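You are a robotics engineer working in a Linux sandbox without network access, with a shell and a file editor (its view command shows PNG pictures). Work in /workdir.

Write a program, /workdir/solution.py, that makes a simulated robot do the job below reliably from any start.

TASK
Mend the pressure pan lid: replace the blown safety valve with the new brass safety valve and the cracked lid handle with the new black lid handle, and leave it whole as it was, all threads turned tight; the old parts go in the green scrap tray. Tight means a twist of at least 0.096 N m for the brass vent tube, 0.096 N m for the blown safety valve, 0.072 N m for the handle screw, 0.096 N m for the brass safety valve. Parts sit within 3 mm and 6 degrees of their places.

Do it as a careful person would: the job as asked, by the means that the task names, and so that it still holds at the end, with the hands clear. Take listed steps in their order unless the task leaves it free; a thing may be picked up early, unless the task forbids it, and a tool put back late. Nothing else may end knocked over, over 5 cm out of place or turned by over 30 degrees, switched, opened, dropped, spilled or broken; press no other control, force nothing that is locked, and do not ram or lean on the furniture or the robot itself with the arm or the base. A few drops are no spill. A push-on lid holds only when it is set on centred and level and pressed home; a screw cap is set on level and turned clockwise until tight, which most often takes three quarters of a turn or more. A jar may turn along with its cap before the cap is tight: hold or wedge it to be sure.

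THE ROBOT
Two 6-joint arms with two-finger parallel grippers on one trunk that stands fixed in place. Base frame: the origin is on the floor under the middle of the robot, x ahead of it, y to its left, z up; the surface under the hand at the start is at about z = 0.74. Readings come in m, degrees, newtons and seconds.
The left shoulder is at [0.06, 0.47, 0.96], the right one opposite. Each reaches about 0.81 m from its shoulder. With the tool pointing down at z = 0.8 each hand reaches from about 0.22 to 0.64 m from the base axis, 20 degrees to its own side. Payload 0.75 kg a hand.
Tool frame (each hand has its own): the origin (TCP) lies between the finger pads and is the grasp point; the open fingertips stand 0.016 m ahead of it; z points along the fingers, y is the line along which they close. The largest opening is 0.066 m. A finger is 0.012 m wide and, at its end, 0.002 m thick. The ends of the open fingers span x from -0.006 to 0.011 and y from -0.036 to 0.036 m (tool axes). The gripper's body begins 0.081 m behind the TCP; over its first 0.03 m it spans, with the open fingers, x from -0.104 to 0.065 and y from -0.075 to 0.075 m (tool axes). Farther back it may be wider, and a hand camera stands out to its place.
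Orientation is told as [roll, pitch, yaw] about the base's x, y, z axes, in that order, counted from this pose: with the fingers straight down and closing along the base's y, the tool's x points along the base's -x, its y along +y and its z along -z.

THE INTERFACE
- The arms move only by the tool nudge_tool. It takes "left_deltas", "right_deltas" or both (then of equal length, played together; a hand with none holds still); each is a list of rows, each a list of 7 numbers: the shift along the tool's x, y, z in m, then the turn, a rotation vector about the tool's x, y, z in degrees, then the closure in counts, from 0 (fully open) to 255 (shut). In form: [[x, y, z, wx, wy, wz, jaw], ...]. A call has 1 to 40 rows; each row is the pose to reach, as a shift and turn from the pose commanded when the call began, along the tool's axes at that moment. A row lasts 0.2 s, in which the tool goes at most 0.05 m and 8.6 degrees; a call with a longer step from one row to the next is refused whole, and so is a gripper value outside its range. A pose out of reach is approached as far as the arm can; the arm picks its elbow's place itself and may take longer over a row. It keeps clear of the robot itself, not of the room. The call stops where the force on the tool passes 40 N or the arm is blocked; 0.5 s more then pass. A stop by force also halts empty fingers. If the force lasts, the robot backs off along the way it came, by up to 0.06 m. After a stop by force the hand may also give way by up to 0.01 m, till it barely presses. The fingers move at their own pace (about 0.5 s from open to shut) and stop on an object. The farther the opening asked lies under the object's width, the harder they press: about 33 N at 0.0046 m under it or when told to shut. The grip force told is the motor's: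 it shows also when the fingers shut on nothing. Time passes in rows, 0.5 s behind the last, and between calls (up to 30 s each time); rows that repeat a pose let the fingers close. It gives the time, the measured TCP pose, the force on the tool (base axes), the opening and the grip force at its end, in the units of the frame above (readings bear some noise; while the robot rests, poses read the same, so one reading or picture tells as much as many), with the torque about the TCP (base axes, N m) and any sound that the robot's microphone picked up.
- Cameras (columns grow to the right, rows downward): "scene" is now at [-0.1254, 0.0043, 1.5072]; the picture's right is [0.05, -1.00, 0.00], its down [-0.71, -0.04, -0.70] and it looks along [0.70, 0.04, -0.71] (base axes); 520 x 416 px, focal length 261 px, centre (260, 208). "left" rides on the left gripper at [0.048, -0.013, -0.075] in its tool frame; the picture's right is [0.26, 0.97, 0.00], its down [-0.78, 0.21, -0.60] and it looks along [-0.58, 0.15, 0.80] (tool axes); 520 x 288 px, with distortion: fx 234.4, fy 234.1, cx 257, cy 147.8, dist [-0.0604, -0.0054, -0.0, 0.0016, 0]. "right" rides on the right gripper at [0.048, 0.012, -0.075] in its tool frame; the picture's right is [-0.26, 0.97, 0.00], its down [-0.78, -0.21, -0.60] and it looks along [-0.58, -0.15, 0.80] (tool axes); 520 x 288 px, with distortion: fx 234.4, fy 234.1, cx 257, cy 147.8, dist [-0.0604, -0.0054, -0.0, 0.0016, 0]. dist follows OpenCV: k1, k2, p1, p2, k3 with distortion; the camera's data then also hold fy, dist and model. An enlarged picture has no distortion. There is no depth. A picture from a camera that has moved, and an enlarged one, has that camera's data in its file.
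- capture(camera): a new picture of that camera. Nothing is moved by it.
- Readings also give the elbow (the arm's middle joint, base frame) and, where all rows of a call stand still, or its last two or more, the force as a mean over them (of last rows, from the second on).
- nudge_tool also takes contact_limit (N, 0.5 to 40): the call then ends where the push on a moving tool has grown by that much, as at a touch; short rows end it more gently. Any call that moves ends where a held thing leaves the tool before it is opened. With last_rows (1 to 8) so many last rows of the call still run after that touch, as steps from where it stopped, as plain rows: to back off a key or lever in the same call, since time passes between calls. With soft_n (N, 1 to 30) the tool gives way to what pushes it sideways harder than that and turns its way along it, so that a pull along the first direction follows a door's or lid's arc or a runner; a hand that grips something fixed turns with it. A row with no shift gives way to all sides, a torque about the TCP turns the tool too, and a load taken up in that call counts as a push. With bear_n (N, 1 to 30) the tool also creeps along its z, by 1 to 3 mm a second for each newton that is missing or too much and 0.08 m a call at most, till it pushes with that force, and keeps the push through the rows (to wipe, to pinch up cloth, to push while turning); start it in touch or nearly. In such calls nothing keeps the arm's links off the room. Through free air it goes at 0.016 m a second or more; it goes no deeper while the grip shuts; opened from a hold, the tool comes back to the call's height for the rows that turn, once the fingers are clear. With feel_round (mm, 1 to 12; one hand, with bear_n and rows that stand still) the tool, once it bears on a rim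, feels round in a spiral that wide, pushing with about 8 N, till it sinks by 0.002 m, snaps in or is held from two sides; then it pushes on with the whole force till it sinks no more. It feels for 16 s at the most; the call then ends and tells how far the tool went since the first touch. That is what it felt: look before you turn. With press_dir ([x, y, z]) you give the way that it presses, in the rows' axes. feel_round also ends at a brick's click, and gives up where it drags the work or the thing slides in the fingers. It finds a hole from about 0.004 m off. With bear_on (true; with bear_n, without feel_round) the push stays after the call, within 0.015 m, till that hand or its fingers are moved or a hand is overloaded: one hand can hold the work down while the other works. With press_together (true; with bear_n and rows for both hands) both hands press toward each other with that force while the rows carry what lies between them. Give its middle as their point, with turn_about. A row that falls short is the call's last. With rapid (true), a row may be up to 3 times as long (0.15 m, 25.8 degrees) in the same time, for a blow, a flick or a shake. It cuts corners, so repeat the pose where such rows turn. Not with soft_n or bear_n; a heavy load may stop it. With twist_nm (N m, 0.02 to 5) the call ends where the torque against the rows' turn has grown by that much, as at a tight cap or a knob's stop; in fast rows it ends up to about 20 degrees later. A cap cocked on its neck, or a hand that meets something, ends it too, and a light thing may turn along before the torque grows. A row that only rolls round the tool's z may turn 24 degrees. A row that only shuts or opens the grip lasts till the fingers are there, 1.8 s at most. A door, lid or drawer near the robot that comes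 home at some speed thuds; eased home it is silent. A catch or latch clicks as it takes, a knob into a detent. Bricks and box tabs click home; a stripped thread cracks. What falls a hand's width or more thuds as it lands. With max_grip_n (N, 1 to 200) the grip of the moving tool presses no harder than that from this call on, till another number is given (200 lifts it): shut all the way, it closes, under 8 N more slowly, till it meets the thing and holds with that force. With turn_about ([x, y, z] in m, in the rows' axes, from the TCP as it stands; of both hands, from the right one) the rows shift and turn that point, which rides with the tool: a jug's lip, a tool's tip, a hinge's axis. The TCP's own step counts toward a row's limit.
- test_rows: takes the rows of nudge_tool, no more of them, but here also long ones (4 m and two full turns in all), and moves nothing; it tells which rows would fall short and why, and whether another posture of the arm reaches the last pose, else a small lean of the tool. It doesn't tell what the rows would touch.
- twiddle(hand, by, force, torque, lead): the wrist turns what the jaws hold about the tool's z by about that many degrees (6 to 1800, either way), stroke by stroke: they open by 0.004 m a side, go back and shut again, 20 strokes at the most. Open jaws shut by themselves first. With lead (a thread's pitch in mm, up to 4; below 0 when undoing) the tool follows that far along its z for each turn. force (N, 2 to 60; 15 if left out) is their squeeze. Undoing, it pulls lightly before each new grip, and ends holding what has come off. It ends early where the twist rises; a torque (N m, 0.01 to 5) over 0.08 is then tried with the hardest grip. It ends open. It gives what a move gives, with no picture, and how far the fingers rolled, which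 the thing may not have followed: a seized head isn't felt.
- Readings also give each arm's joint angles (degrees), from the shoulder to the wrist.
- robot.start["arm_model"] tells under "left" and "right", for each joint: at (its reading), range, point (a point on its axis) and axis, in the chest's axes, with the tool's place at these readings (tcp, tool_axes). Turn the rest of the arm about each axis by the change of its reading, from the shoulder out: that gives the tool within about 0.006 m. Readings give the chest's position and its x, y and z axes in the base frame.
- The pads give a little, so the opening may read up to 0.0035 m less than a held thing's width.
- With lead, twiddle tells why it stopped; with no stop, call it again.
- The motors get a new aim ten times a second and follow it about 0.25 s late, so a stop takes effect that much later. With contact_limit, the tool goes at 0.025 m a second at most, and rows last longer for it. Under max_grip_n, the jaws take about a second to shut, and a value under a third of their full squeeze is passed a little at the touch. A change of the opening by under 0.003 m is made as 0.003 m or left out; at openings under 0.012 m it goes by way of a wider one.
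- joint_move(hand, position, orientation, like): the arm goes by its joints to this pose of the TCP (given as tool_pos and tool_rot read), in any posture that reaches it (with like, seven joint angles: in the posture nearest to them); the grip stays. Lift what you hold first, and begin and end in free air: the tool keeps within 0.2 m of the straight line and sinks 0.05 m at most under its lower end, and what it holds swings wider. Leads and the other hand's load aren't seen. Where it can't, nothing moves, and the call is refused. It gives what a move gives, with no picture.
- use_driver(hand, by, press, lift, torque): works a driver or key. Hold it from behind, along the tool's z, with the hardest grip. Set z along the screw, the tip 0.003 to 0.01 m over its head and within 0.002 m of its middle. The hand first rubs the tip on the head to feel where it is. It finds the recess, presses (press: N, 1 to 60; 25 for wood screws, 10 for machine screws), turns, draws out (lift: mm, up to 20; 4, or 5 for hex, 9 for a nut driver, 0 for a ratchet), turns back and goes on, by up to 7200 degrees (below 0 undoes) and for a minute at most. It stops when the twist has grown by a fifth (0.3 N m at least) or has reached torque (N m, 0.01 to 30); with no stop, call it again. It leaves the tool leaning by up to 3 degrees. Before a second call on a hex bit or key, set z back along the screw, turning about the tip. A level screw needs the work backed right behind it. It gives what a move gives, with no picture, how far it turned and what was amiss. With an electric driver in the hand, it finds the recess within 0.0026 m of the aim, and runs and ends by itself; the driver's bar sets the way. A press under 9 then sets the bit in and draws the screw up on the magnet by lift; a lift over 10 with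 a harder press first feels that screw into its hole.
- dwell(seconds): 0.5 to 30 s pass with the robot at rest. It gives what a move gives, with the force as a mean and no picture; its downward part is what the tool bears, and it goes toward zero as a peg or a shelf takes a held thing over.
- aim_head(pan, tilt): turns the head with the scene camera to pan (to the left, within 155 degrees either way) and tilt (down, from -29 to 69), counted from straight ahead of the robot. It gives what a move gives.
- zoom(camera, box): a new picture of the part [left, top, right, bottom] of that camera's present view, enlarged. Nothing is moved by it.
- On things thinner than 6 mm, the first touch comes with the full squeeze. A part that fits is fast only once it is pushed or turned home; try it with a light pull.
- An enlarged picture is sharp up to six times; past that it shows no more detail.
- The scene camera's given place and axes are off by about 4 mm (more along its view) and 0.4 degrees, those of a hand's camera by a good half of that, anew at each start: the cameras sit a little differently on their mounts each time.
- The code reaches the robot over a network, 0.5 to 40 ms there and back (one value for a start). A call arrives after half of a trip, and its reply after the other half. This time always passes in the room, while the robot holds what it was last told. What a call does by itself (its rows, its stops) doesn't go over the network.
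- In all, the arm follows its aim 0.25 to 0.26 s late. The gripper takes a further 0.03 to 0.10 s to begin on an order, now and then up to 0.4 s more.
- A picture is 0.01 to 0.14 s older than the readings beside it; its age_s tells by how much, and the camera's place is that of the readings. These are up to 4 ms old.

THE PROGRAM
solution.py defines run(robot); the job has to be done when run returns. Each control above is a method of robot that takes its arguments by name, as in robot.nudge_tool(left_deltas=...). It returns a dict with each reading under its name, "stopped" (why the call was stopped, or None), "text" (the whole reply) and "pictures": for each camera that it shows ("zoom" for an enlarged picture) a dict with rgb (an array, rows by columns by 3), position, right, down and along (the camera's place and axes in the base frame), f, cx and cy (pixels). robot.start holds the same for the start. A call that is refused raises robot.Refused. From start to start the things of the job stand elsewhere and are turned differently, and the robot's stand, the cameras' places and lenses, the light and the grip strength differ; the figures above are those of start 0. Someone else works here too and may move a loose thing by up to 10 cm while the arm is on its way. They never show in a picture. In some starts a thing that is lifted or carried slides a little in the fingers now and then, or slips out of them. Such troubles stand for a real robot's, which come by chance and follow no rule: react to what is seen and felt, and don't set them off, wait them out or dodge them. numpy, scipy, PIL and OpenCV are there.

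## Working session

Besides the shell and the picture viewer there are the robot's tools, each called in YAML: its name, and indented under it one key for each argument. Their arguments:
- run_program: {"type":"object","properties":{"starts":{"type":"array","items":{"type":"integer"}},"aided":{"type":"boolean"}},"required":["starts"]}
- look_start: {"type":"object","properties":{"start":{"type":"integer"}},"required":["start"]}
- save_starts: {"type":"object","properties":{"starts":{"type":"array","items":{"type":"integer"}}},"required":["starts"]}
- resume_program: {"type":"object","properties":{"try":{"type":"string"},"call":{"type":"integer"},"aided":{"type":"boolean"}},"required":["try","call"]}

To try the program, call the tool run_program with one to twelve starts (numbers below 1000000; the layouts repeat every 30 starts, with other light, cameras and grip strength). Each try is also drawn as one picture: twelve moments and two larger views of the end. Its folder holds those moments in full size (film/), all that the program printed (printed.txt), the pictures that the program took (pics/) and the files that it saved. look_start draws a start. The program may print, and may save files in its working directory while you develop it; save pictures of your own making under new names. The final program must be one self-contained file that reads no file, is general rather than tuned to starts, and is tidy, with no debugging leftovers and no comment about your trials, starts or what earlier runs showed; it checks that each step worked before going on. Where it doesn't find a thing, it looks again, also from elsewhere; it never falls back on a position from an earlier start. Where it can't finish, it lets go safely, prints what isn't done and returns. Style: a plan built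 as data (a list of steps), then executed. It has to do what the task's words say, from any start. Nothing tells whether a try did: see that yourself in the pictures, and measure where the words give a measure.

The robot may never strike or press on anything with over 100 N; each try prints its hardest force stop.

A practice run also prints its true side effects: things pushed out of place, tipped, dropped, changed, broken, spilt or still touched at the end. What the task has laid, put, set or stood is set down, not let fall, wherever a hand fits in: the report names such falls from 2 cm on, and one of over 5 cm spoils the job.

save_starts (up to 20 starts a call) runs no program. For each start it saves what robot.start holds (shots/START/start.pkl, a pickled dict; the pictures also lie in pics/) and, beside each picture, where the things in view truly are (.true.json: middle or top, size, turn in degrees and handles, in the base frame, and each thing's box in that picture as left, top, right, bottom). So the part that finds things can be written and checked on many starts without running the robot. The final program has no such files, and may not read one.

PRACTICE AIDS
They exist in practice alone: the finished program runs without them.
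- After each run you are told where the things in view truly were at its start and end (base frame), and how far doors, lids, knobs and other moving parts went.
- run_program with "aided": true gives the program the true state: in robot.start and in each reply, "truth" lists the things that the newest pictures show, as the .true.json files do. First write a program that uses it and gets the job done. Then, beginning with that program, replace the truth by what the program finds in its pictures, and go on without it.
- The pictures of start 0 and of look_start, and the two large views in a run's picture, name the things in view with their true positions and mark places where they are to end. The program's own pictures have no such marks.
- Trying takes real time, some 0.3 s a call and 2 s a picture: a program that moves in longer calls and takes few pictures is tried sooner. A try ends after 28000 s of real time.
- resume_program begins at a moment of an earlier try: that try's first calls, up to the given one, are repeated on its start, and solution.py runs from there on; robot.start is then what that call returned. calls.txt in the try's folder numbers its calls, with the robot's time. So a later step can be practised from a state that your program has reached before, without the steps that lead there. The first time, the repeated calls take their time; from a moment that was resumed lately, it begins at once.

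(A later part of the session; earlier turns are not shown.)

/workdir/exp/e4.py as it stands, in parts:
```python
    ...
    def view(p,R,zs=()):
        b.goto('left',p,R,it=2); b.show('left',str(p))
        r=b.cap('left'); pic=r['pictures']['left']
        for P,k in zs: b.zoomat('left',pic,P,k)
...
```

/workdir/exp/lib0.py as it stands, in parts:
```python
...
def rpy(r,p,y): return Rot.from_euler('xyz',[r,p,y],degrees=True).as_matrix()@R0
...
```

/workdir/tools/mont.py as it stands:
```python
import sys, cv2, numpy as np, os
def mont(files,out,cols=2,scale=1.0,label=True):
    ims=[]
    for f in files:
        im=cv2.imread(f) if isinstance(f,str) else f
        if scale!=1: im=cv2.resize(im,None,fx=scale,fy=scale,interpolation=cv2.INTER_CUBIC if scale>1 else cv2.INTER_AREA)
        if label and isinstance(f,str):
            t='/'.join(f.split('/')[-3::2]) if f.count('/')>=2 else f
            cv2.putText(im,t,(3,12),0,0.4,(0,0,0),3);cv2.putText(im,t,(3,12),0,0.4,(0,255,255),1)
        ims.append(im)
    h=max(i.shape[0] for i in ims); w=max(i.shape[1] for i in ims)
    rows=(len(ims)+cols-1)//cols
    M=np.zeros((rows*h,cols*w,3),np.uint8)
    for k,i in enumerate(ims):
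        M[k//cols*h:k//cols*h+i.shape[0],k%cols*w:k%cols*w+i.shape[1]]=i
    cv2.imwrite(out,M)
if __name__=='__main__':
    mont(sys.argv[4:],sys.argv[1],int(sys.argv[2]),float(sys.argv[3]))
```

run_program:
  starts: [0]
  aided: true

```text
start 0: the program ran to its end; ended at 50 s after 84 calls; force stops 0; side effects: none; picture: runs/007_start0/film.png
truly, at the start (base frame, m): pressure pan lid middle [0.438, 0.129, 0.76], turned -87.0 degrees; black lid handle middle [0.442, 0.469, 0.773], turned -2.0 degrees; steel hand guard middle [0.442, 0.041, 0.801], turned -87.0 degrees; small whistle weight middle [0.437, 0.14, 0.802], turned -87.0 degrees; handle screw middle [0.441, 0.055, 0.785], turned -87.0 degrees; cracked lid handle middle [0.444, -0.003, 0.769], turned -87.0 degrees; scrap tray top [0.463, -0.25, 0.744], turned -79.0 degrees; green scrap tray middle [0.463, -0.25, 0.755], turned -79.0 degrees; cross screwdriver middle [0.437, 0.343, 0.759], turned -2.0 degrees; repair tray middle [0.44, 0.405, 0.76], turned -92.0 degrees
truly, at the end (base frame, m): pressure pan lid middle [0.438, 0.129, 0.76], turned -87.0 degrees; black lid handle middle [0.442, 0.469, 0.773], turned -2.0 degrees; steel hand guard middle [0.442, 0.041, 0.801], turned -87.0 degrees; small whistle weight middle [0.437, 0.14, 0.802], turned -87.0 degrees; brass safety valve middle [0.502, 0.551, 0.749], turned -84.0 degrees; cracked lid handle middle [0.444, -0.003, 0.769], turned -87.0 degrees; scrap tray top [0.463, -0.25, 0.744], turned -79.0 degrees; repair tray middle [0.44, 0.405, 0.76], turned -92.0 degrees; cross screwdriver middle [0.437, 0.343, 0.759], turned -2.0 degrees; green scrap tray middle [0.463, -0.25, 0.755], turned -79.0 degrees
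[0.4529 0.0853 0.9475] #20 t 15.1 [0.452, 0.0848, 0.9472] [-0.2, 3.2, -87.2] F [-10.7, 10.3, -3.4] T [-0.16, -0.12, -0.03] op 0.0661 0.0 q [45.2, 46.8, 0.0, 38.6, -2.0, 97.2, -42.2] 
[0.4035 0.0954 0.9068] #26 t 17.9 [0.4042, 0.0956, 0.9072] [0.0, -12.1, -42.0] F [7.7, -8.7, -1.2] T [0.11, 0.15, -0.03] op 0.0661 0.1 q [47.9, 25.8, 0.0, 83.9, -1.5, 58.3, 6.5] 
[0.3727 0.0525 0.8799] #32 t 20.7 [0.3731, 0.0531, 0.8797] [0.3, -22.4, 3.1] F [-3.5, 7.9, 0.8] T [-0.14, -0.11, -0.07] op 0.0661 0.0 q [60.7, 31.8, 0.0, 81.6, -23.7, 58.8, 74.8] 
[0.3345 0.0505 0.869 ] #39 t 22.8 [0.3348, 0.0504, 0.87] [-0.1, -37.2, 3.0] F [2.9, -9.1, -2.7] T [0.16, 0.03, 0.18] op 0.0661 0.0 q [70.1, 29.7, 0.0, 92.9, -45.1, 54.6, 99.2] 
[0.4958 0.12   0.9238] #46 t 27.9 [0.4964, 0.1186, 0.9247] [0.3, -17.3, -117.3] F [-11.3, 7.1, -2.2] T [-0.15, -0.09, 0.04] op 0.0661 0.0 q [32.8, 43.9, 0.0, 49.8, 17.2, 84.6, -85.9] 
[0.4464 0.0564 0.9031] #52 t 32.1 [0.4593, 0.0769, 0.9062] [-7.2, 10.5, -28.1] F [-3.9, 2.8, 1.3] T [-0.06, -0.19, 0.03] op 0.0661 0.1 q [41.2, 63.2, 0.0, 15.4, 10.0, 109.7, 16.4] 
[0.3644 0.482  0.9435] #60 t 37.3 [0.3635, 0.4833, 0.9424] [-0.2, 8.1, 0.2] F [-5.8, 0.7, -1.2] T [-0.06, -0.17, 0.05] op 0.0661 0.0 q [-2.4, -0.5, 0.0, 114.1, -0.1, 74.5, -2.2] 
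[0.379  0.3692 0.871 ] #66 t 41.5 [0.3806, 0.3697, 0.871] [0.0, -32.4, 90.0] F [-4.6, 3.7, 0.2] T [-0.12, -0.14, -0.14] op 0.0661 0.2 q [32.9, 17.7, 0.0, 111.1, -28.2, 72.3, 136.6] 
[0.3171 0.4125 0.9168] #72 t 44.2 [0.3165, 0.4129, 0.9177] [-0.1, -16.7, 44.9] F [4.0, -3.5, -0.4] T [0.16, 0.13, 0.04] op 0.0661 0.1 q [24.3, -14.9, 0.0, 136.3, -19.3, 54.0, 80.0] 
[0.4688 0.564  0.8363] #78 t 47.2 [0.4697, 0.5641, 0.8365] [-0.5, -7.1, -0.2] F [-5.9, -1.3, 1.6] T [0.1, -0.15, -0.01] op 0.0661 0.0 q [-14.0, 20.5, 0.0, 107.7, 3.1, 45.1, -16.3] 
[0.4505 0.5958 0.8141] #82 t 49.8 [0.451, 0.5947, 0.8139] [-0.2, -32.3, -30.0] F [-0.7, 0.3, 1.8] T [0.22, -0.01, 0.08] op 0.0661 0.0 q [-30.9, 20.9, 0.0, 120.9, 55.7, 34.5, -107.1]
```

```bash
cd /workdir; cat > tools/rec.py <<'EOF'
import pickle,cv2,numpy as np,sys
sys.path.insert(0,'/workdir/tools')
from mont import mont
def load(run): return pickle.load(open(f'/workdir/runs/{run}/rec.pkl','rb'))
def bgr(r,gamma=1.0):
    im=r['pic']['rgb'][...,::-1].copy()
    if gamma!=1: im=(255*(im/255.)**gamma).astype(np.uint8)
    return im
def lab(im,t):
    cv2.putText(im,str(t),(3,14),0,0.5,(0,0,0),3);cv2.putText(im,str(t),(3,14),0,0.5,(0,255,255),1); return im
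if __name__=='__main__':
    R=load(sys.argv[1]); cols=int(sys.argv[2]); sc=float(sys.argv[3]); g=float(sys.argv[4])
    idx=[int(i) for i in sys.argv[5:]]
    if not idx: print(' '.join(f"{i}:{r['tag']}/{r['kind'][0]}{r['pic']['f']/234.4:.0f}" for i,r in enumerate(R)))
    else: mont([lab(cv2.resize(bgr(R[i],g),None,fx=sc,fy=sc,interpolation=cv2.INTER_AREA if sc<1 else cv2.INTER_CUBIC),i) for i in idx],'/workdir/view/a.png',cols)
EOF
python3 tools/rec.py 007_start0 3 1 1; python3 tools/rec.py 007_start0 3 1 0.6 0 1 2 6 7 8 9 10 11
```

```text
0:finger/r1 1:finger/z4 2:finger/z4 3:finger/r1 4:finger/z4 5:finger/z4 6:finger/r1 7:finger/z4 8:finger/z4 9:finger/r1 10:finger/z4 11:finger/z4 12:lid/l1 13:lid/z2 14:lid/z5 15:lid/z3 16:lid/l1 17:lid/z2 18:lid/z4 19:lid/z4 20:lid/l1 21:lid/z2 22:lid/z4 23:lid/z4 24:lid/z2 25:lid/l1 26:lid/z2 27:lid/z4 28:lid/z4 29:lid/z2 30:lid/l1 31:lid/z2 32:lid/z4 33:lid/z4 34:lid/l1 35:lid/z2 36:lid/z4 37:lid/z4 38:lid/z3 39:tray/l1 40:tray/z2 41:tray/z4 42:tray/z3 43:tray/l1 44:tray/z2 45:tray/z4 46:tray/z3 47:tray/l1 48:tray/z2 49:tray/z4 50:tray/z3 51:tray/l1 52:tray/z6 53:tray/l1 54:tray/z6
```

View /workdir/view/a.png

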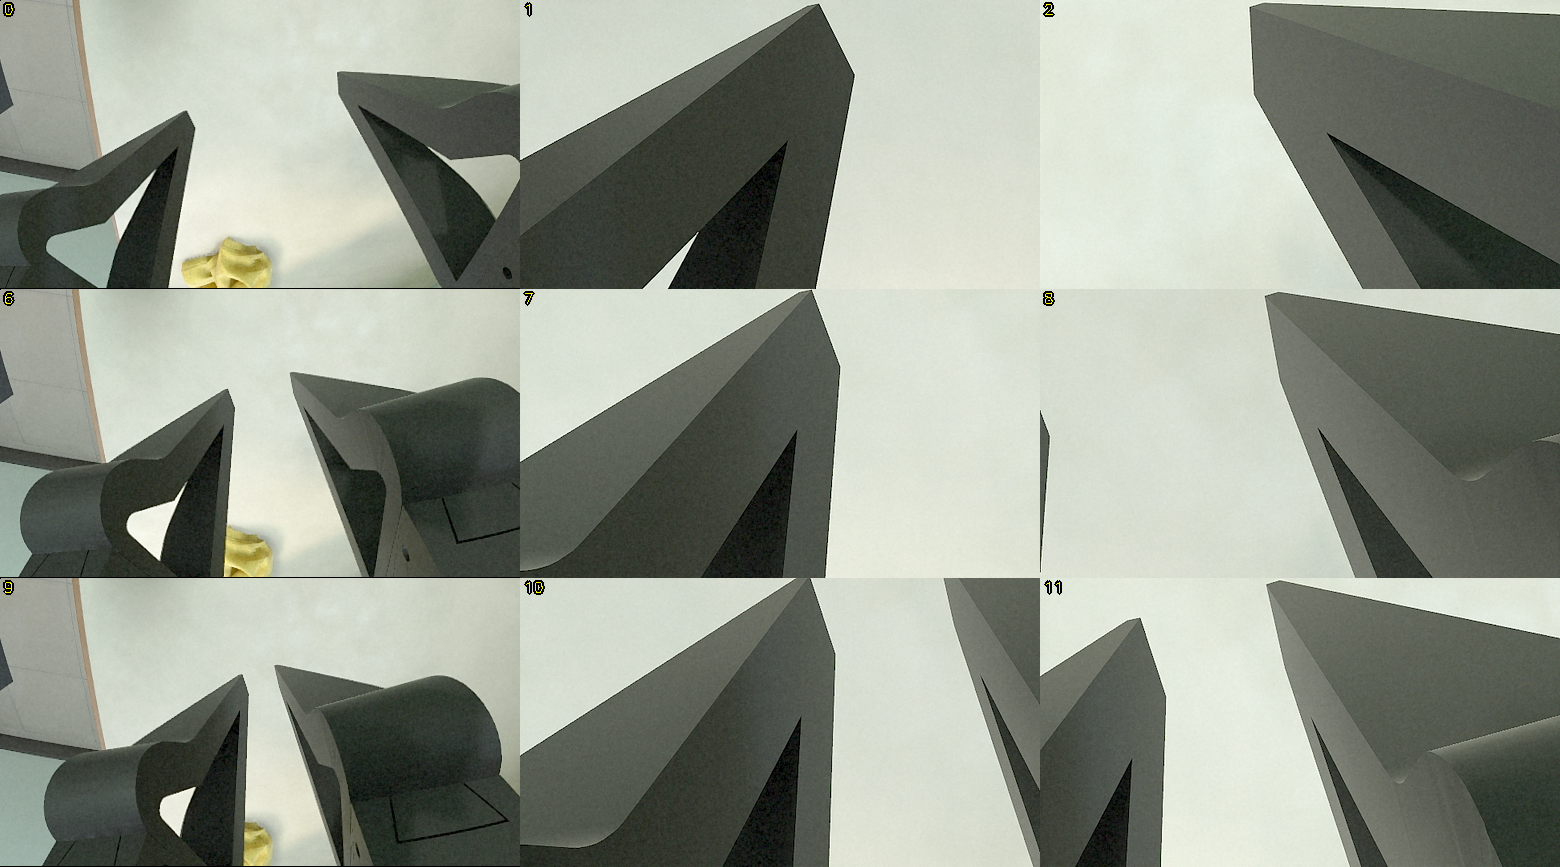

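```bash
cd /workdir; cat > tools/an2.py <<'EOF'
exec(open('exp/lib0.py').read())
import sys; sys.path.insert(0,'tools')
from rec import *
from scipy.optimize import least_squares
R=load('007_start0')
for i in (1,2,4,5,7,8,10,11):
    r=R[i]; pic=r['pic']; g=pic['rgb'].mean(2)
    g=cv2.resize(g.astype(np.float32),None,fx=4,fy=4,interpolation=cv2.INTER_LINEAR)
    m=(g<(np.percentile(g,90)*0.62)).astype(np.uint8)
    cs,_=cv2.findContours(m,cv2.RETR_EXTERNAL,cv2.CHAIN_APPROX_NONE)
    c=max(cs,key=cv2.contourArea); a=(cv2.approxPolyDP(c,4,True)[:,0]+0.5)/4
    p=np.array(r['read']['right_tool_pos']); Rt=rpy(*r['read']['right_tool_rot']); o=r['read']['right_opening']
    C=Rt.T@(pic['position']-p); A=np.array([pic['right'],pic['down'],pic['along']])@Rt
    sg=-1 if i in(1,4,7,10) else 1
    out=[]
    for u,v in a:
        d=A.T@[(u-pic['cx'])/pic['f'],(v-pic['cy'])/pic['f'],1]
        t=(0.016-C[2])/d[2]; X=C+t*d
        out.append(f"({u:.1f},{v:.1f})->{X[0]*1e3:.2f},{X[1]*1e3-sg*o*500:.2f}")
    print(i,o,' '.join(out))
print(C,A,{k:v for k,v in pic.items() if k!='rgb'})
EOF
python3 tools/an2.py; python3 tools/rec.py 007_start0 3 1 0.8 13 14 15 21 22 23 26 27 28 29 24 32
```

```text
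1 0.0661 (299.6,4.4)->11.93,4.24 (288.1,5.6)->12.11,2.94 (0.1,159.9)->1.54,-41.17 (0.1,288.9)->-18.18,-55.17 (122.9,288.9)->-22.55,-38.59 (176.6,233.9)->-15.21,-26.12 (147.9,288.9)->-23.44,-35.21 (295.9,288.9)->-28.71,-15.21 (334.9,76.4)->2.25,4.22
2 0.0661 (209.4,7.4)->12.43,1.90 (214.1,95.1)->2.73,1.87 (322.4,288.9)->-26.68,13.48 (519.9,288.9)->-32.89,37.10 (519.9,14.4)->3.73,32.18 (226.9,2.9)->12.44,3.62
4 0.0451 (295.6,3.1)->11.77,3.83 (280.6,6.4)->11.82,2.12 (0.1,166.4)->0.54,-39.24 (0.1,288.9)->-17.69,-50.74 (153.1,288.9)->-22.99,-30.70 (161.4,278.1)->-21.47,-28.71 (162.1,279.6)->-21.74,-28.74 (157.4,288.9)->-23.14,-30.15 (301.1,288.9)->-28.12,-11.31 (327.6,77.4)->2.16,3.89
5 0.0451 (219.1,7.4)->12.12,2.52 (229.4,94.4)->2.32,2.44 (319.1,288.9)->-26.72,10.25 (519.9,288.9)->-33.09,34.35 (519.9,29.1)->1.99,32.04 (234.4,3.4)->12.14,4.06
7 0.0269 (291.9,1.1)->11.73,3.45 (278.6,3.4)->11.85,2.01 (0.1,172.9)->-0.49,-37.76 (0.1,288.9)->-17.46,-47.32 (305.1,288.9)->-27.74,-8.26 (320.4,78.4)->2.07,3.49
8 0.0269 (225.1,6.9)->12.05,2.73 (240.1,91.9)->2.30,2.65 (315.4,288.9)->-26.82,7.30 (519.9,288.9)->-33.33,32.02 (519.9,45.1)->0.17,31.70 (241.4,3.1)->12.02,4.39
10 0.014 (290.6,0.1)->11.64,3.30 (276.1,0.1)->12.03,1.83 (0.1,177.4)->-1.17,-36.66 (0.1,288.9)->-17.30,-45.00 (308.9,288.9)->-27.61,-6.09 (315.4,75.6)->2.40,3.35
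11 0.014 (226.4,6.4)->12.15,2.78 (245.1,90.9)->2.29,2.71 (310.1,288.9)->-26.91,5.09 (519.9,288.9)->-33.67,30.64 (519.9,60.4)->-1.63,31.58 (240.9,2.4)->12.19,4.30
[ 0.0495  0.0123 -0.0746] [[-0.2546  0.9671 -0.0016]
 [-0.7765 -0.2054 -0.5958]
 [-0.5766 -0.1504  0.8031]] {'position': array([ 0.3862, -0.4519,  0.9725]), 'right': array([0.9639, 0.2664, 0.0016]), 'down': array([ 0.2131, -0.7744,  0.5958]), 'along': array([ 0.16  , -0.574 , -0.8031]), 'f': 928.0, 'cx': 158.3, 'cy': 245.9, 'age_s': 0.032}
```

View /workdir/view/a.png

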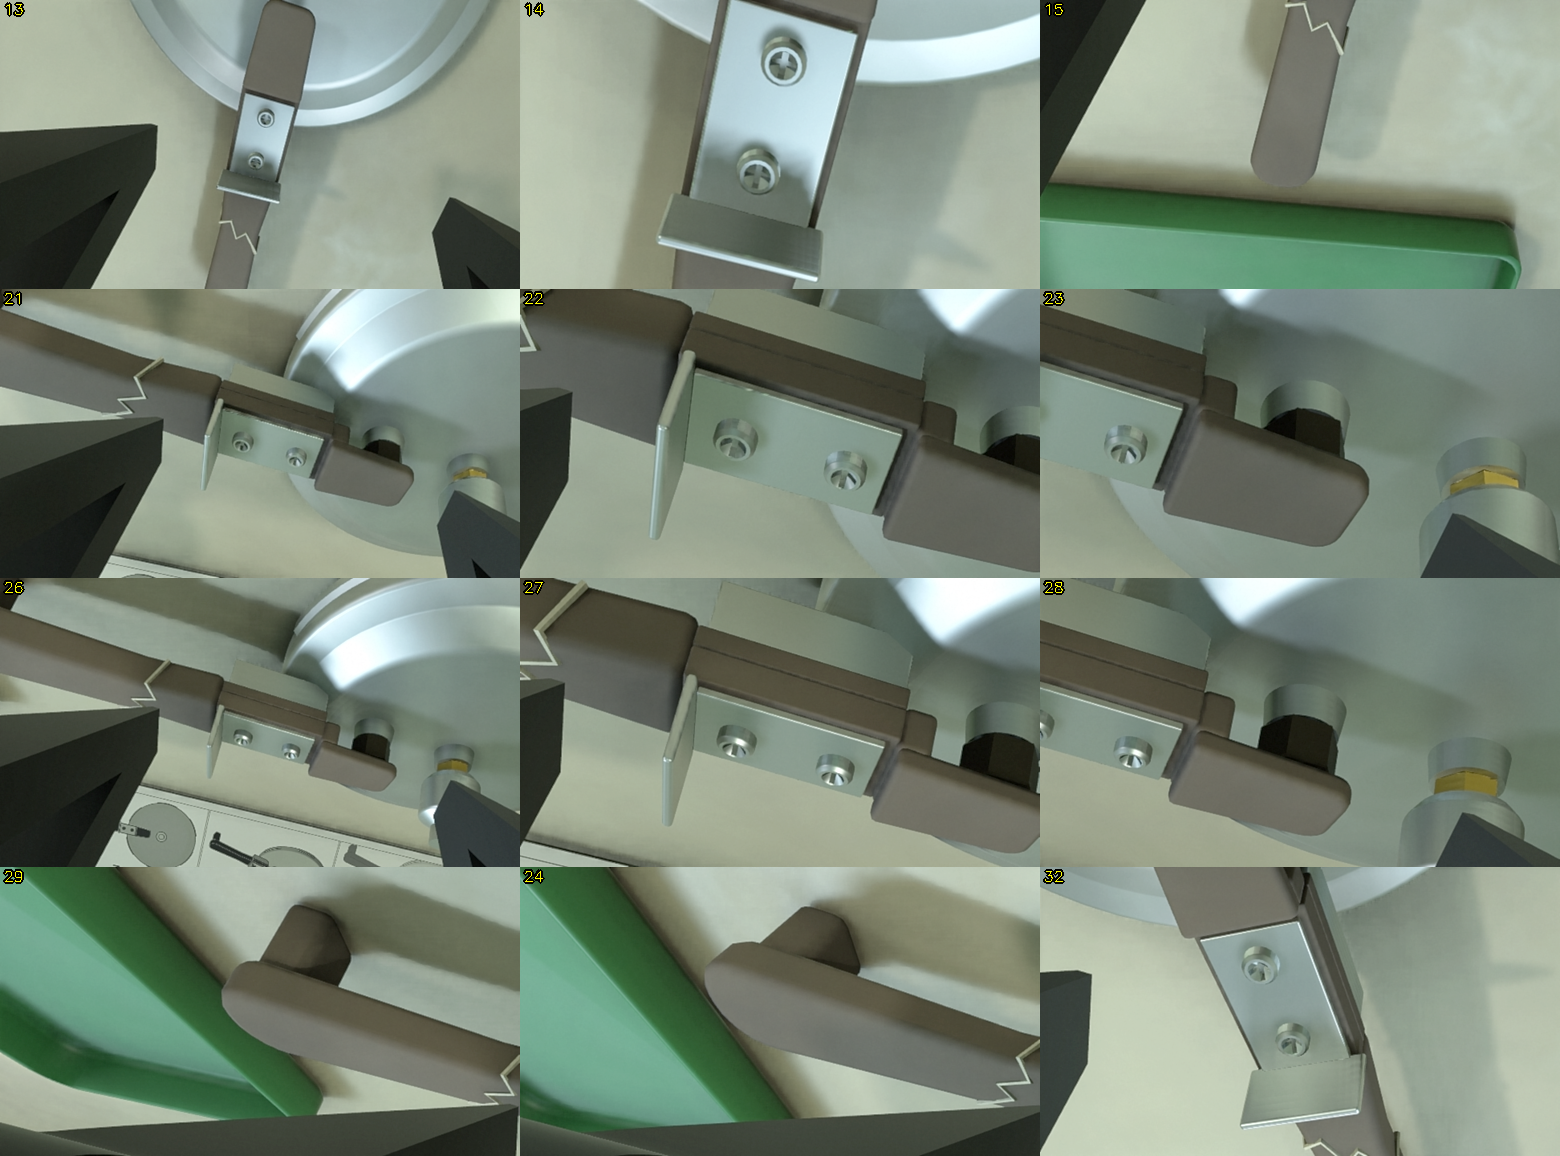

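```bash
mkdir -p /workdir/src; cd /workdir; cat > src/10_geom.py <<'EOF'
import cv2
import numpy as np
from scipy.spatial import ConvexHull
from scipy.spatial.transform import Rotation

MM = 0.001
UP = np.array([0.0, 0.0, 1.0])
DOWNWARD = np.diag([-1.0, 1.0, -1.0])


# ---------------------------------------------------------------- poses (4 x 4 matrices)

def turn(degrees):
    """Rotation matrix of a rotation vector in degrees."""
    return cv2.Rodrigues(np.radians(np.asarray(degrees, float)))[0]


def turn_of(rot):
    """Rotation vector in degrees of a rotation matrix."""
    return Rotation.from_matrix(rot).as_rotvec(degrees=True)


def pose(pos=(0, 0, 0), rot=None):
    out = np.eye(4)
    out[:3, 3] = pos
    if rot is not None:
        out[:3, :3] = rot
    return out


def shift(x=0.0, y=0.0, z=0.0):
    return pose((x, y, z))


def spin(degrees):
    return pose(rot=turn((0, 0, degrees)))


def flat(x, y, z, yaw):
    return pose((x, y, z), turn((0, 0, yaw)))


def inv(a):
    return pose(-a[:3, :3].T @ a[:3, 3], a[:3, :3].T)


def carry(a, points):
    return np.asarray(points, float) @ a[:3, :3].T + a[:3, 3]


def yaw_of(a):
    return float(np.degrees(np.arctan2(a[1, 0], a[0, 0])))


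def wrap(degrees, period=360.0):
    return (degrees + period / 2) % period - period / 2


def unit(v):
    v = np.asarray(v, float)
    return v / np.maximum(np.linalg.norm(v, axis=-1, keepdims=True), 1e-12)


def angle_between(a, b):
    return float(np.degrees(np.arccos(np.clip(unit(a) @ unit(b), -1, 1))))


def align(a, b):
    """The least rotation that takes direction a to direction b."""
    axis = np.cross(unit(a), unit(b))
    if np.linalg.norm(axis) < 1e-9:
        axis = np.cross(unit(a), (0.6, 0.8, 0.01))
    return turn(unit(axis) * angle_between(a, b))


def twist(step, about):
    """The motion of a shift (m) and a turn (degrees) about a point."""
    rot = turn(step[3:])
    return pose(about - rot @ about + step[:3], rot)


def twist_of(motion, about):
    return np.r_[carry(motion, about) - about, turn_of(motion[:3, :3])]


# ---------------------------------------------------------------- shapes (given in mm)

class Solid:
    """A convex body. Its outline counts as an edge, and so does every fold sharper than `fold`."""

    def __init__(self, points, fold=28.0, weight=1.0):
        self.points = np.asarray(points, float) * MM
        self.weight = weight
        hull = ConvexHull(self.points)
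        face, corner = np.nonzero(hull.neighbors > np.arange(len(hull.neighbors))[:, None])
        other = hull.neighbors[face, corner]
        normals = hull.equations[:, :3]
        bend = np.degrees(np.arccos(np.clip((normals[face] * normals[other]).sum(1), -1, 1)))
        real = bend > 0.05
        face, corner, other = face[real], corner[real], other[real]
        self.starts = self.points[hull.simplices[face, (corner + 1) % 3]]
        self.ends = self.points[hull.simplices[face, (corner + 2) % 3]]
        self.sides = hull.equations[face], hull.equations[other]
        self.sharp = bend[real] > fold
        self.planes = hull.equations[np.unique(hull.equations.round(6), axis=0, return_index=True)[1]]
        self.middle = (self.points.min(0) + self.points.max(0)) / 2
        self.radius = np.linalg.norm(self.points - self.middle, axis=1).max()

    def edges(self, eye):
        first, second = (side[:, :3] @ eye + side[:, 3] > 0 for side in self.sides)
        seen = (first != second) | (first & self.sharp)
        return self.starts[seen], self.ends[seen]

    def hides(self, eye, points, margin):
        rays = points - eye
        way = unit(rays)
        near = np.linalg.norm(np.cross(way, self.middle - eye), axis=1) < self.radius + abs(margin)
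        out = np.zeros(len(points), bool)
        if near.any():
            slope = rays[near] @ self.planes[:, :3].T
            slope[np.abs(slope) < 1e-12] = 1e-12
            at = -(self.planes[:, :3] @ eye + self.planes[:, 3] - margin) / slope
            enter = np.where(slope < 0, at, 0.0).max(1)
            out[near] = enter < np.where(slope > 0, at, 1.0).min(1)
        return out

    def depth(self, points):
        """How far each point lies outside (at least), or inside where negative."""
        return (points @ self.planes[:, :3].T + self.planes[:, 3]).max(1)


class Ring:
    """A level circle drawn on a surface, such as the rim of a hole."""

    def __init__(self, x, y, z, radius, weight=1.0):
        self.points = np.array(circle(radius, z, x, y, 64)) * MM
        self.weight = weight

    def edges(self, eye):
        keep = slice(None) if eye[2] > self.points[0, 2] else slice(0)
        return self.points[keep], np.roll(self.points, 1, 0)[keep]


def circle(radius, z, x=0.0, y=0.0, n=48):
    return [(x + radius * np.cos(a), y + radius * np.sin(a), z) for a in np.arange(n) * 2 * np.pi / n]


def lathe(profile, x=0.0, y=0.0, n=48, **options):
    return Solid([p for radius, z in profile for p in circle(radius, z, x, y, n)], **options)


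def box(x0, x1, half_y, z0, z1, **options):
    return Solid([(x, y, z) for x in (x0, x1) for y in (-half_y, half_y) for z in (z0, z1)], **options)


def rounded(corners, radius, **options):
    """The hull of balls round the given points: only its outline shows."""
    ball = [(radius * np.cos(e) * np.cos(a), radius * np.cos(e) * np.sin(a), radius * np.sin(e))
            for e in np.radians(np.arange(-90, 91, 30)) for a in np.radians(np.arange(0, 360, 30))]
    return Solid(np.unique((np.array(corners, float)[:, None] + ball).reshape(-1, 3).round(4), axis=0),
                 fold=180.0, **options)


def moved(solid, motion):
    """A copy of a solid at another place in its model."""
    out = Solid(carry(motion, solid.points) / MM, weight=solid.weight)
    return out
EOF
cat > src/20_vision.py <<'EOF'


# ---------------------------------------------------------------- pictures and edge fitting

class View:
    """One picture with the pose of its camera in the frame that the models are placed in."""

    def __init__(self, picture, frame=None):
        self.rgb = np.asarray(picture["rgb"])
        self.height, self.width = self.rgb.shape[:2]
        axes = np.array([picture["right"], picture["down"], picture["along"]], float).T
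        u, _, v = np.linalg.svd(axes)
        self.camera = pose(picture["position"], u @ v)
        if frame is not None:
            self.camera = frame @ self.camera
        self.focal = np.array([picture["f"], picture.get("fy") or picture["f"]], float)
        self.centre = np.array([picture["cx"], picture["cy"]], float)
        dist = picture.get("dist")
        self.dist = np.zeros(5) if dist is None else np.asarray(dist, float)
        self.tone = cv2.GaussianBlur(np.log(self.rgb.astype(np.float32) + 22), (0, 0), 0.8)

    @property
    def eye(self):
        return self.camera[:3, 3]

    def bend(self, xy):
        k1, k2, p1, p2, k3 = self.dist
        x, y = xy[..., 0], xy[..., 1]
        r2 = np.minimum(x * x + y * y, 3.0)
        gain = 1 + r2 * (k1 + r2 * (k2 + r2 * k3))
        return np.stack([x * gain + 2 * p1 * x * y + p2 * (r2 + 2 * x * x),
                         y * gain + p1 * (r2 + 2 * y * y) + 2 * p2 * x * y], -1)

    def project(self, points):
        local = (np.asarray(points, float) - self.eye) @ self.camera[:3, :3]
        return self.bend(local[..., :2] / np.maximum(local[..., 2:], 1e-4)) * self.focal + self.centre

    def rays(self, pixels):
        seen = (np.asarray(pixels, float) - self.centre) / self.focal
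        xy = seen.copy()
        for _ in range(8):
            xy += seen - self.bend(xy)
        return np.concatenate([xy, np.ones_like(xy[..., :1])], -1) @ self.camera[:3, :3].T

    def at_height(self, pixels, z):
        rays = self.rays(pixels)
        return self.eye + rays * (z - self.eye[2]) / np.minimum(rays[..., 2:], -1e-6)

    def scale(self, point):
        """Pixels per metre at a point."""
        return self.focal[0] / max((point - self.eye) @ self.camera[:3, 2], 0.01)

    def inside(self, pixels, margin=0.0):
        return ((pixels > margin) & (pixels < np.array([self.width, self.height]) - margin)).all(-1)

    def read(self, image, pixels):
        where = (np.asarray(pixels) - 0.5).astype(np.float32)
        return cv2.remap(image, where[..., 0], where[..., 1], cv2.INTER_LINEAR, borderMode=cv2.BORDER_REPLICATE)


class Outline:
    """Points on those edges of a placed model that a view shows, in the model's frame."""

    def __init__(self, view, model, place, others=(), spacing=4.0, most=700):
        eye = carry(inv(place), view.eye)
        starts, ends, weights = [], [], []
        for part in model:
            if part.weight > 0:
                a, b = part.edges(eye)
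                starts.append(a), ends.append(b), weights.append(np.full(len(a), part.weight))
        starts, ends, weights = (np.concatenate(x) for x in (starts, ends, weights))
        a, b = view.project(carry(place, starts)), view.project(carry(place, ends))
        size = np.array([view.width, view.height])
        outside = (np.maximum(a, b) < 0).any(1) | (np.minimum(a, b) > size).any(1)
        lengths = np.where(outside, 0.0, np.minimum(np.linalg.norm(b - a, axis=1), 2000.0))
        total = np.cumsum(lengths)
        marks = np.arange(0.5, total[-1] if len(total) else 0.0, max(spacing, lengths.sum() / (2 * most)))
        edge = np.searchsorted(total, marks)
        along = (1 - (total[edge] - marks) / lengths[edge])[:, None]
        points = starts[edge] + along * (ends - starts)[edge]
        keep = view.inside(view.project(carry(place, points)), 3)
        keep &= ~hidden(view.eye, carry(place, points), [(model, place)], -0.12 * MM)
        for other, where, margin in others:
            keep &= ~hidden(view.eye, carry(place, points), [(other, where)], margin)
        self.view = view
        self.points, self.weights = points[keep], weights[edge][keep]
        self.tangents = unit((ends - starts)[edge][keep])

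    def in_picture(self, place):
        pixels = self.view.project(carry(place, self.points))
        along = unit(self.view.project(carry(place, self.points + 1e-4 * self.tangents)) - pixels)
        return pixels, along, along[:, ::-1] * (1, -1)

    def contrast(self, place, reach):
        """Edge strength across each point, at whole pixels from -reach to reach."""
        pixels, along, across = self.in_picture(place)
        line = pixels[:, None] + across[:, None] * np.arange(-reach - 1, reach + 2)[:, None]
        tone = sum(self.view.read(self.view.tone, line + step * along[:, None]) for step in (-1.5, 0, 1.5)) / 3
        strength = np.sqrt(((tone[:, 2:] - tone[:, :-2]) ** 2).mean(2))
        return pixels, across, strength * self.view.inside(line[:, 1:-1], 1)

    def match(self, place, spread):
        """For each point the likeliest edge near it: where it is, its normal and how clear it is."""
        reach = int(np.clip(2.5 * spread, 3, 40))
        pixels, across, strength = self.contrast(place, reach)
        mid, before, after = strength[:, 1:-1], strength[:, :-2], strength[:, 2:]
        offsets = np.arange(-reach + 1, reach) + np.clip(
            0.5 * (after - before) / np.maximum(2 * mid - before - after, 1e-6), -0.5, 0.5)
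        clear = np.clip(mid - 0.025, 0, None) / (mid + 0.06) * (mid >= before) * (mid > after)
        best = (clear * np.exp(-0.5 * (offsets / spread) ** 2)).argmax(1)
        rows = np.arange(len(pixels))
        return pixels + across * offsets[rows, best][:, None], across, clear[rows, best]


def hidden(eye, points, bodies, margin):
    out = np.zeros(len(points), bool)
    for model, place in bodies:
        back = inv(place)
        local_eye, local = carry(back, eye), carry(back, points)
        for part in model:
            if isinstance(part, Solid) and len(points):
                out |= part.hides(local_eye, local, margin)
    return out


class Fit:
    """A model's fitted place. `score` is the share of its edges that the pictures confirm."""

    def __init__(self, place, score, count):
        self.place, self.score, self.count = place, score, count


def fit(views, model, place, slack, about=(0, 0, 0), others=(), start=2.0 * MM, expected=None):
    """Slide a model onto its edges. `slack` is how far it may stray from `expected`, along (m) and
    round (degrees) its own axes at the point `about`; `start` is how far off its edges may be at first."""
    about, slack = np.asarray(about, float), np.maximum(np.asarray(slack, float), 1e-7)
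    expected = place if expected is None else expected
    probes = np.diag([1e-5] * 3 + [1e-2] * 3)
    outlines = []
    for step, share in enumerate((1, 1, 0.7, 0.5, 0.35, 0.25, 0.15, 0.1, 0.05, 0, 0)):
        if step % 4 == 0:
            outlines = [o for o in (Outline(v, model, place, others) for v in views) if len(o.points) > 3]
        if not outlines:
            return Fit(place, 0.0, 0)
        slopes, misses, weights, spreads = [], [], [], []
        for outline in outlines:
            spread = max(share * start * outline.view.scale(carry(place, about)), 1.2)
            goal, across, clear = outline.match(place, spread)
            pixels = outline.view.project(carry(place, outline.points))
            nudged = [outline.view.project(carry(place @ twist(p, about), outline.points)) for p in probes]
            slopes.append(np.stack([((n - pixels) * across).sum(1) for n in nudged], 1) / probes.diagonal())
            misses.append(((goal - pixels) * across).sum(1))
            weights.append(clear * outline.weights)
            spreads.append(np.full(len(clear), spread))
        slope, miss, weight, spread = (np.concatenate(x) for x in (slopes, misses, weights, spreads))
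        strayed = twist_of(inv(expected) @ place, about)
        move = np.zeros(6)
        for _ in range(4):
            trust = 0.25 * weight / (spread ** 2 * 0.5 + (miss - slope @ move) ** 2)
            scaled = slope * slack
            move = slack * np.linalg.solve(scaled.T @ (scaled * trust[:, None]) + np.eye(6),
                                           scaled.T @ (trust * miss) - strayed / slack)
        place = place @ twist(move, about)
    total = sum(o.weights.sum() for o in outlines)
    return Fit(place, float((np.minimum(weight * 2, np.concatenate([o.weights for o in outlines]))
                             * (np.abs(miss - slope @ move) < 1.3)).sum() / total), len(miss))
EOF
cat > tools/draw.py <<'EOF'
def overlay(view,bodies,others=(),sc=2,gamma=0.8,color=(0,0,255)):
    im=(255*(view.rgb[...,::-1]/255.)**gamma).astype(np.uint8)
    im=cv2.resize(im,None,fx=sc,fy=sc,interpolation=cv2.INTER_CUBIC)
    cols=[color,(255,0,255),(0,200,255),(255,128,0)]
    for k,(model,place) in enumerate(bodies):
        o=Outline(view,model,place,others,spacing=2.5,most=3000)
        if len(o.points)==0: continue
        for u,v in view.project(carry(place,o.points))*sc:
            im[int(v):int(v)+1,int(u):int(u)+1]=cols[k%4]
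            if sc>=1.5: im[int(v):int(v)+2,int(u):int(u)+1]=cols[k%4]
    return im
EOF
cat > tools/an3.py <<'EOF'
for f in ('src/10_geom.py','src/20_vision.py','tools/draw.py'): exec(open(f).read())
import sys; sys.path.insert(0,'tools')
from rec import *
np.set_printoptions(precision=2,suppress=True,linewidth=170)
R=load('007_start0')
def model():
    return [box(76.5,120.5,12,50,52),box(120.5,122.5,17,50,72),lathe([(4.25,52),(4.25,55),(3.5,56)],86),lathe([(4.25,52),(4.25,55),(3.5,56)],110),
      box(75,123,14,36,50),box(76,122,13,22,36),lathe([(11,28),(10,36)],46),lathe([(11,28),(10,36)],0),lathe([(97,0),(97,10)],n=96),
      rounded([(36,8,52),(36,-8,52),(72,11,52),(72,-11,52),(36,8,54),(36,-8,54),(72,11,54),(72,-11,54)],3)]
L=flat(0.437,0.140,0.74,-87)
ims=[]
for g in ([12,13,14,15],[20,21,22,23,24],[25,26,27,28,29]):
    V=[View(R[i]['pic']) for i in g]
    ims+= [overlay(V[1],[(model(),L)],sc=1.5),overlay(V[2],[(model(),L)],sc=1.5)]
mont(ims,'view/a.png',2)
EOF
python3 tools/an3.py
```

```text
(no output)
```

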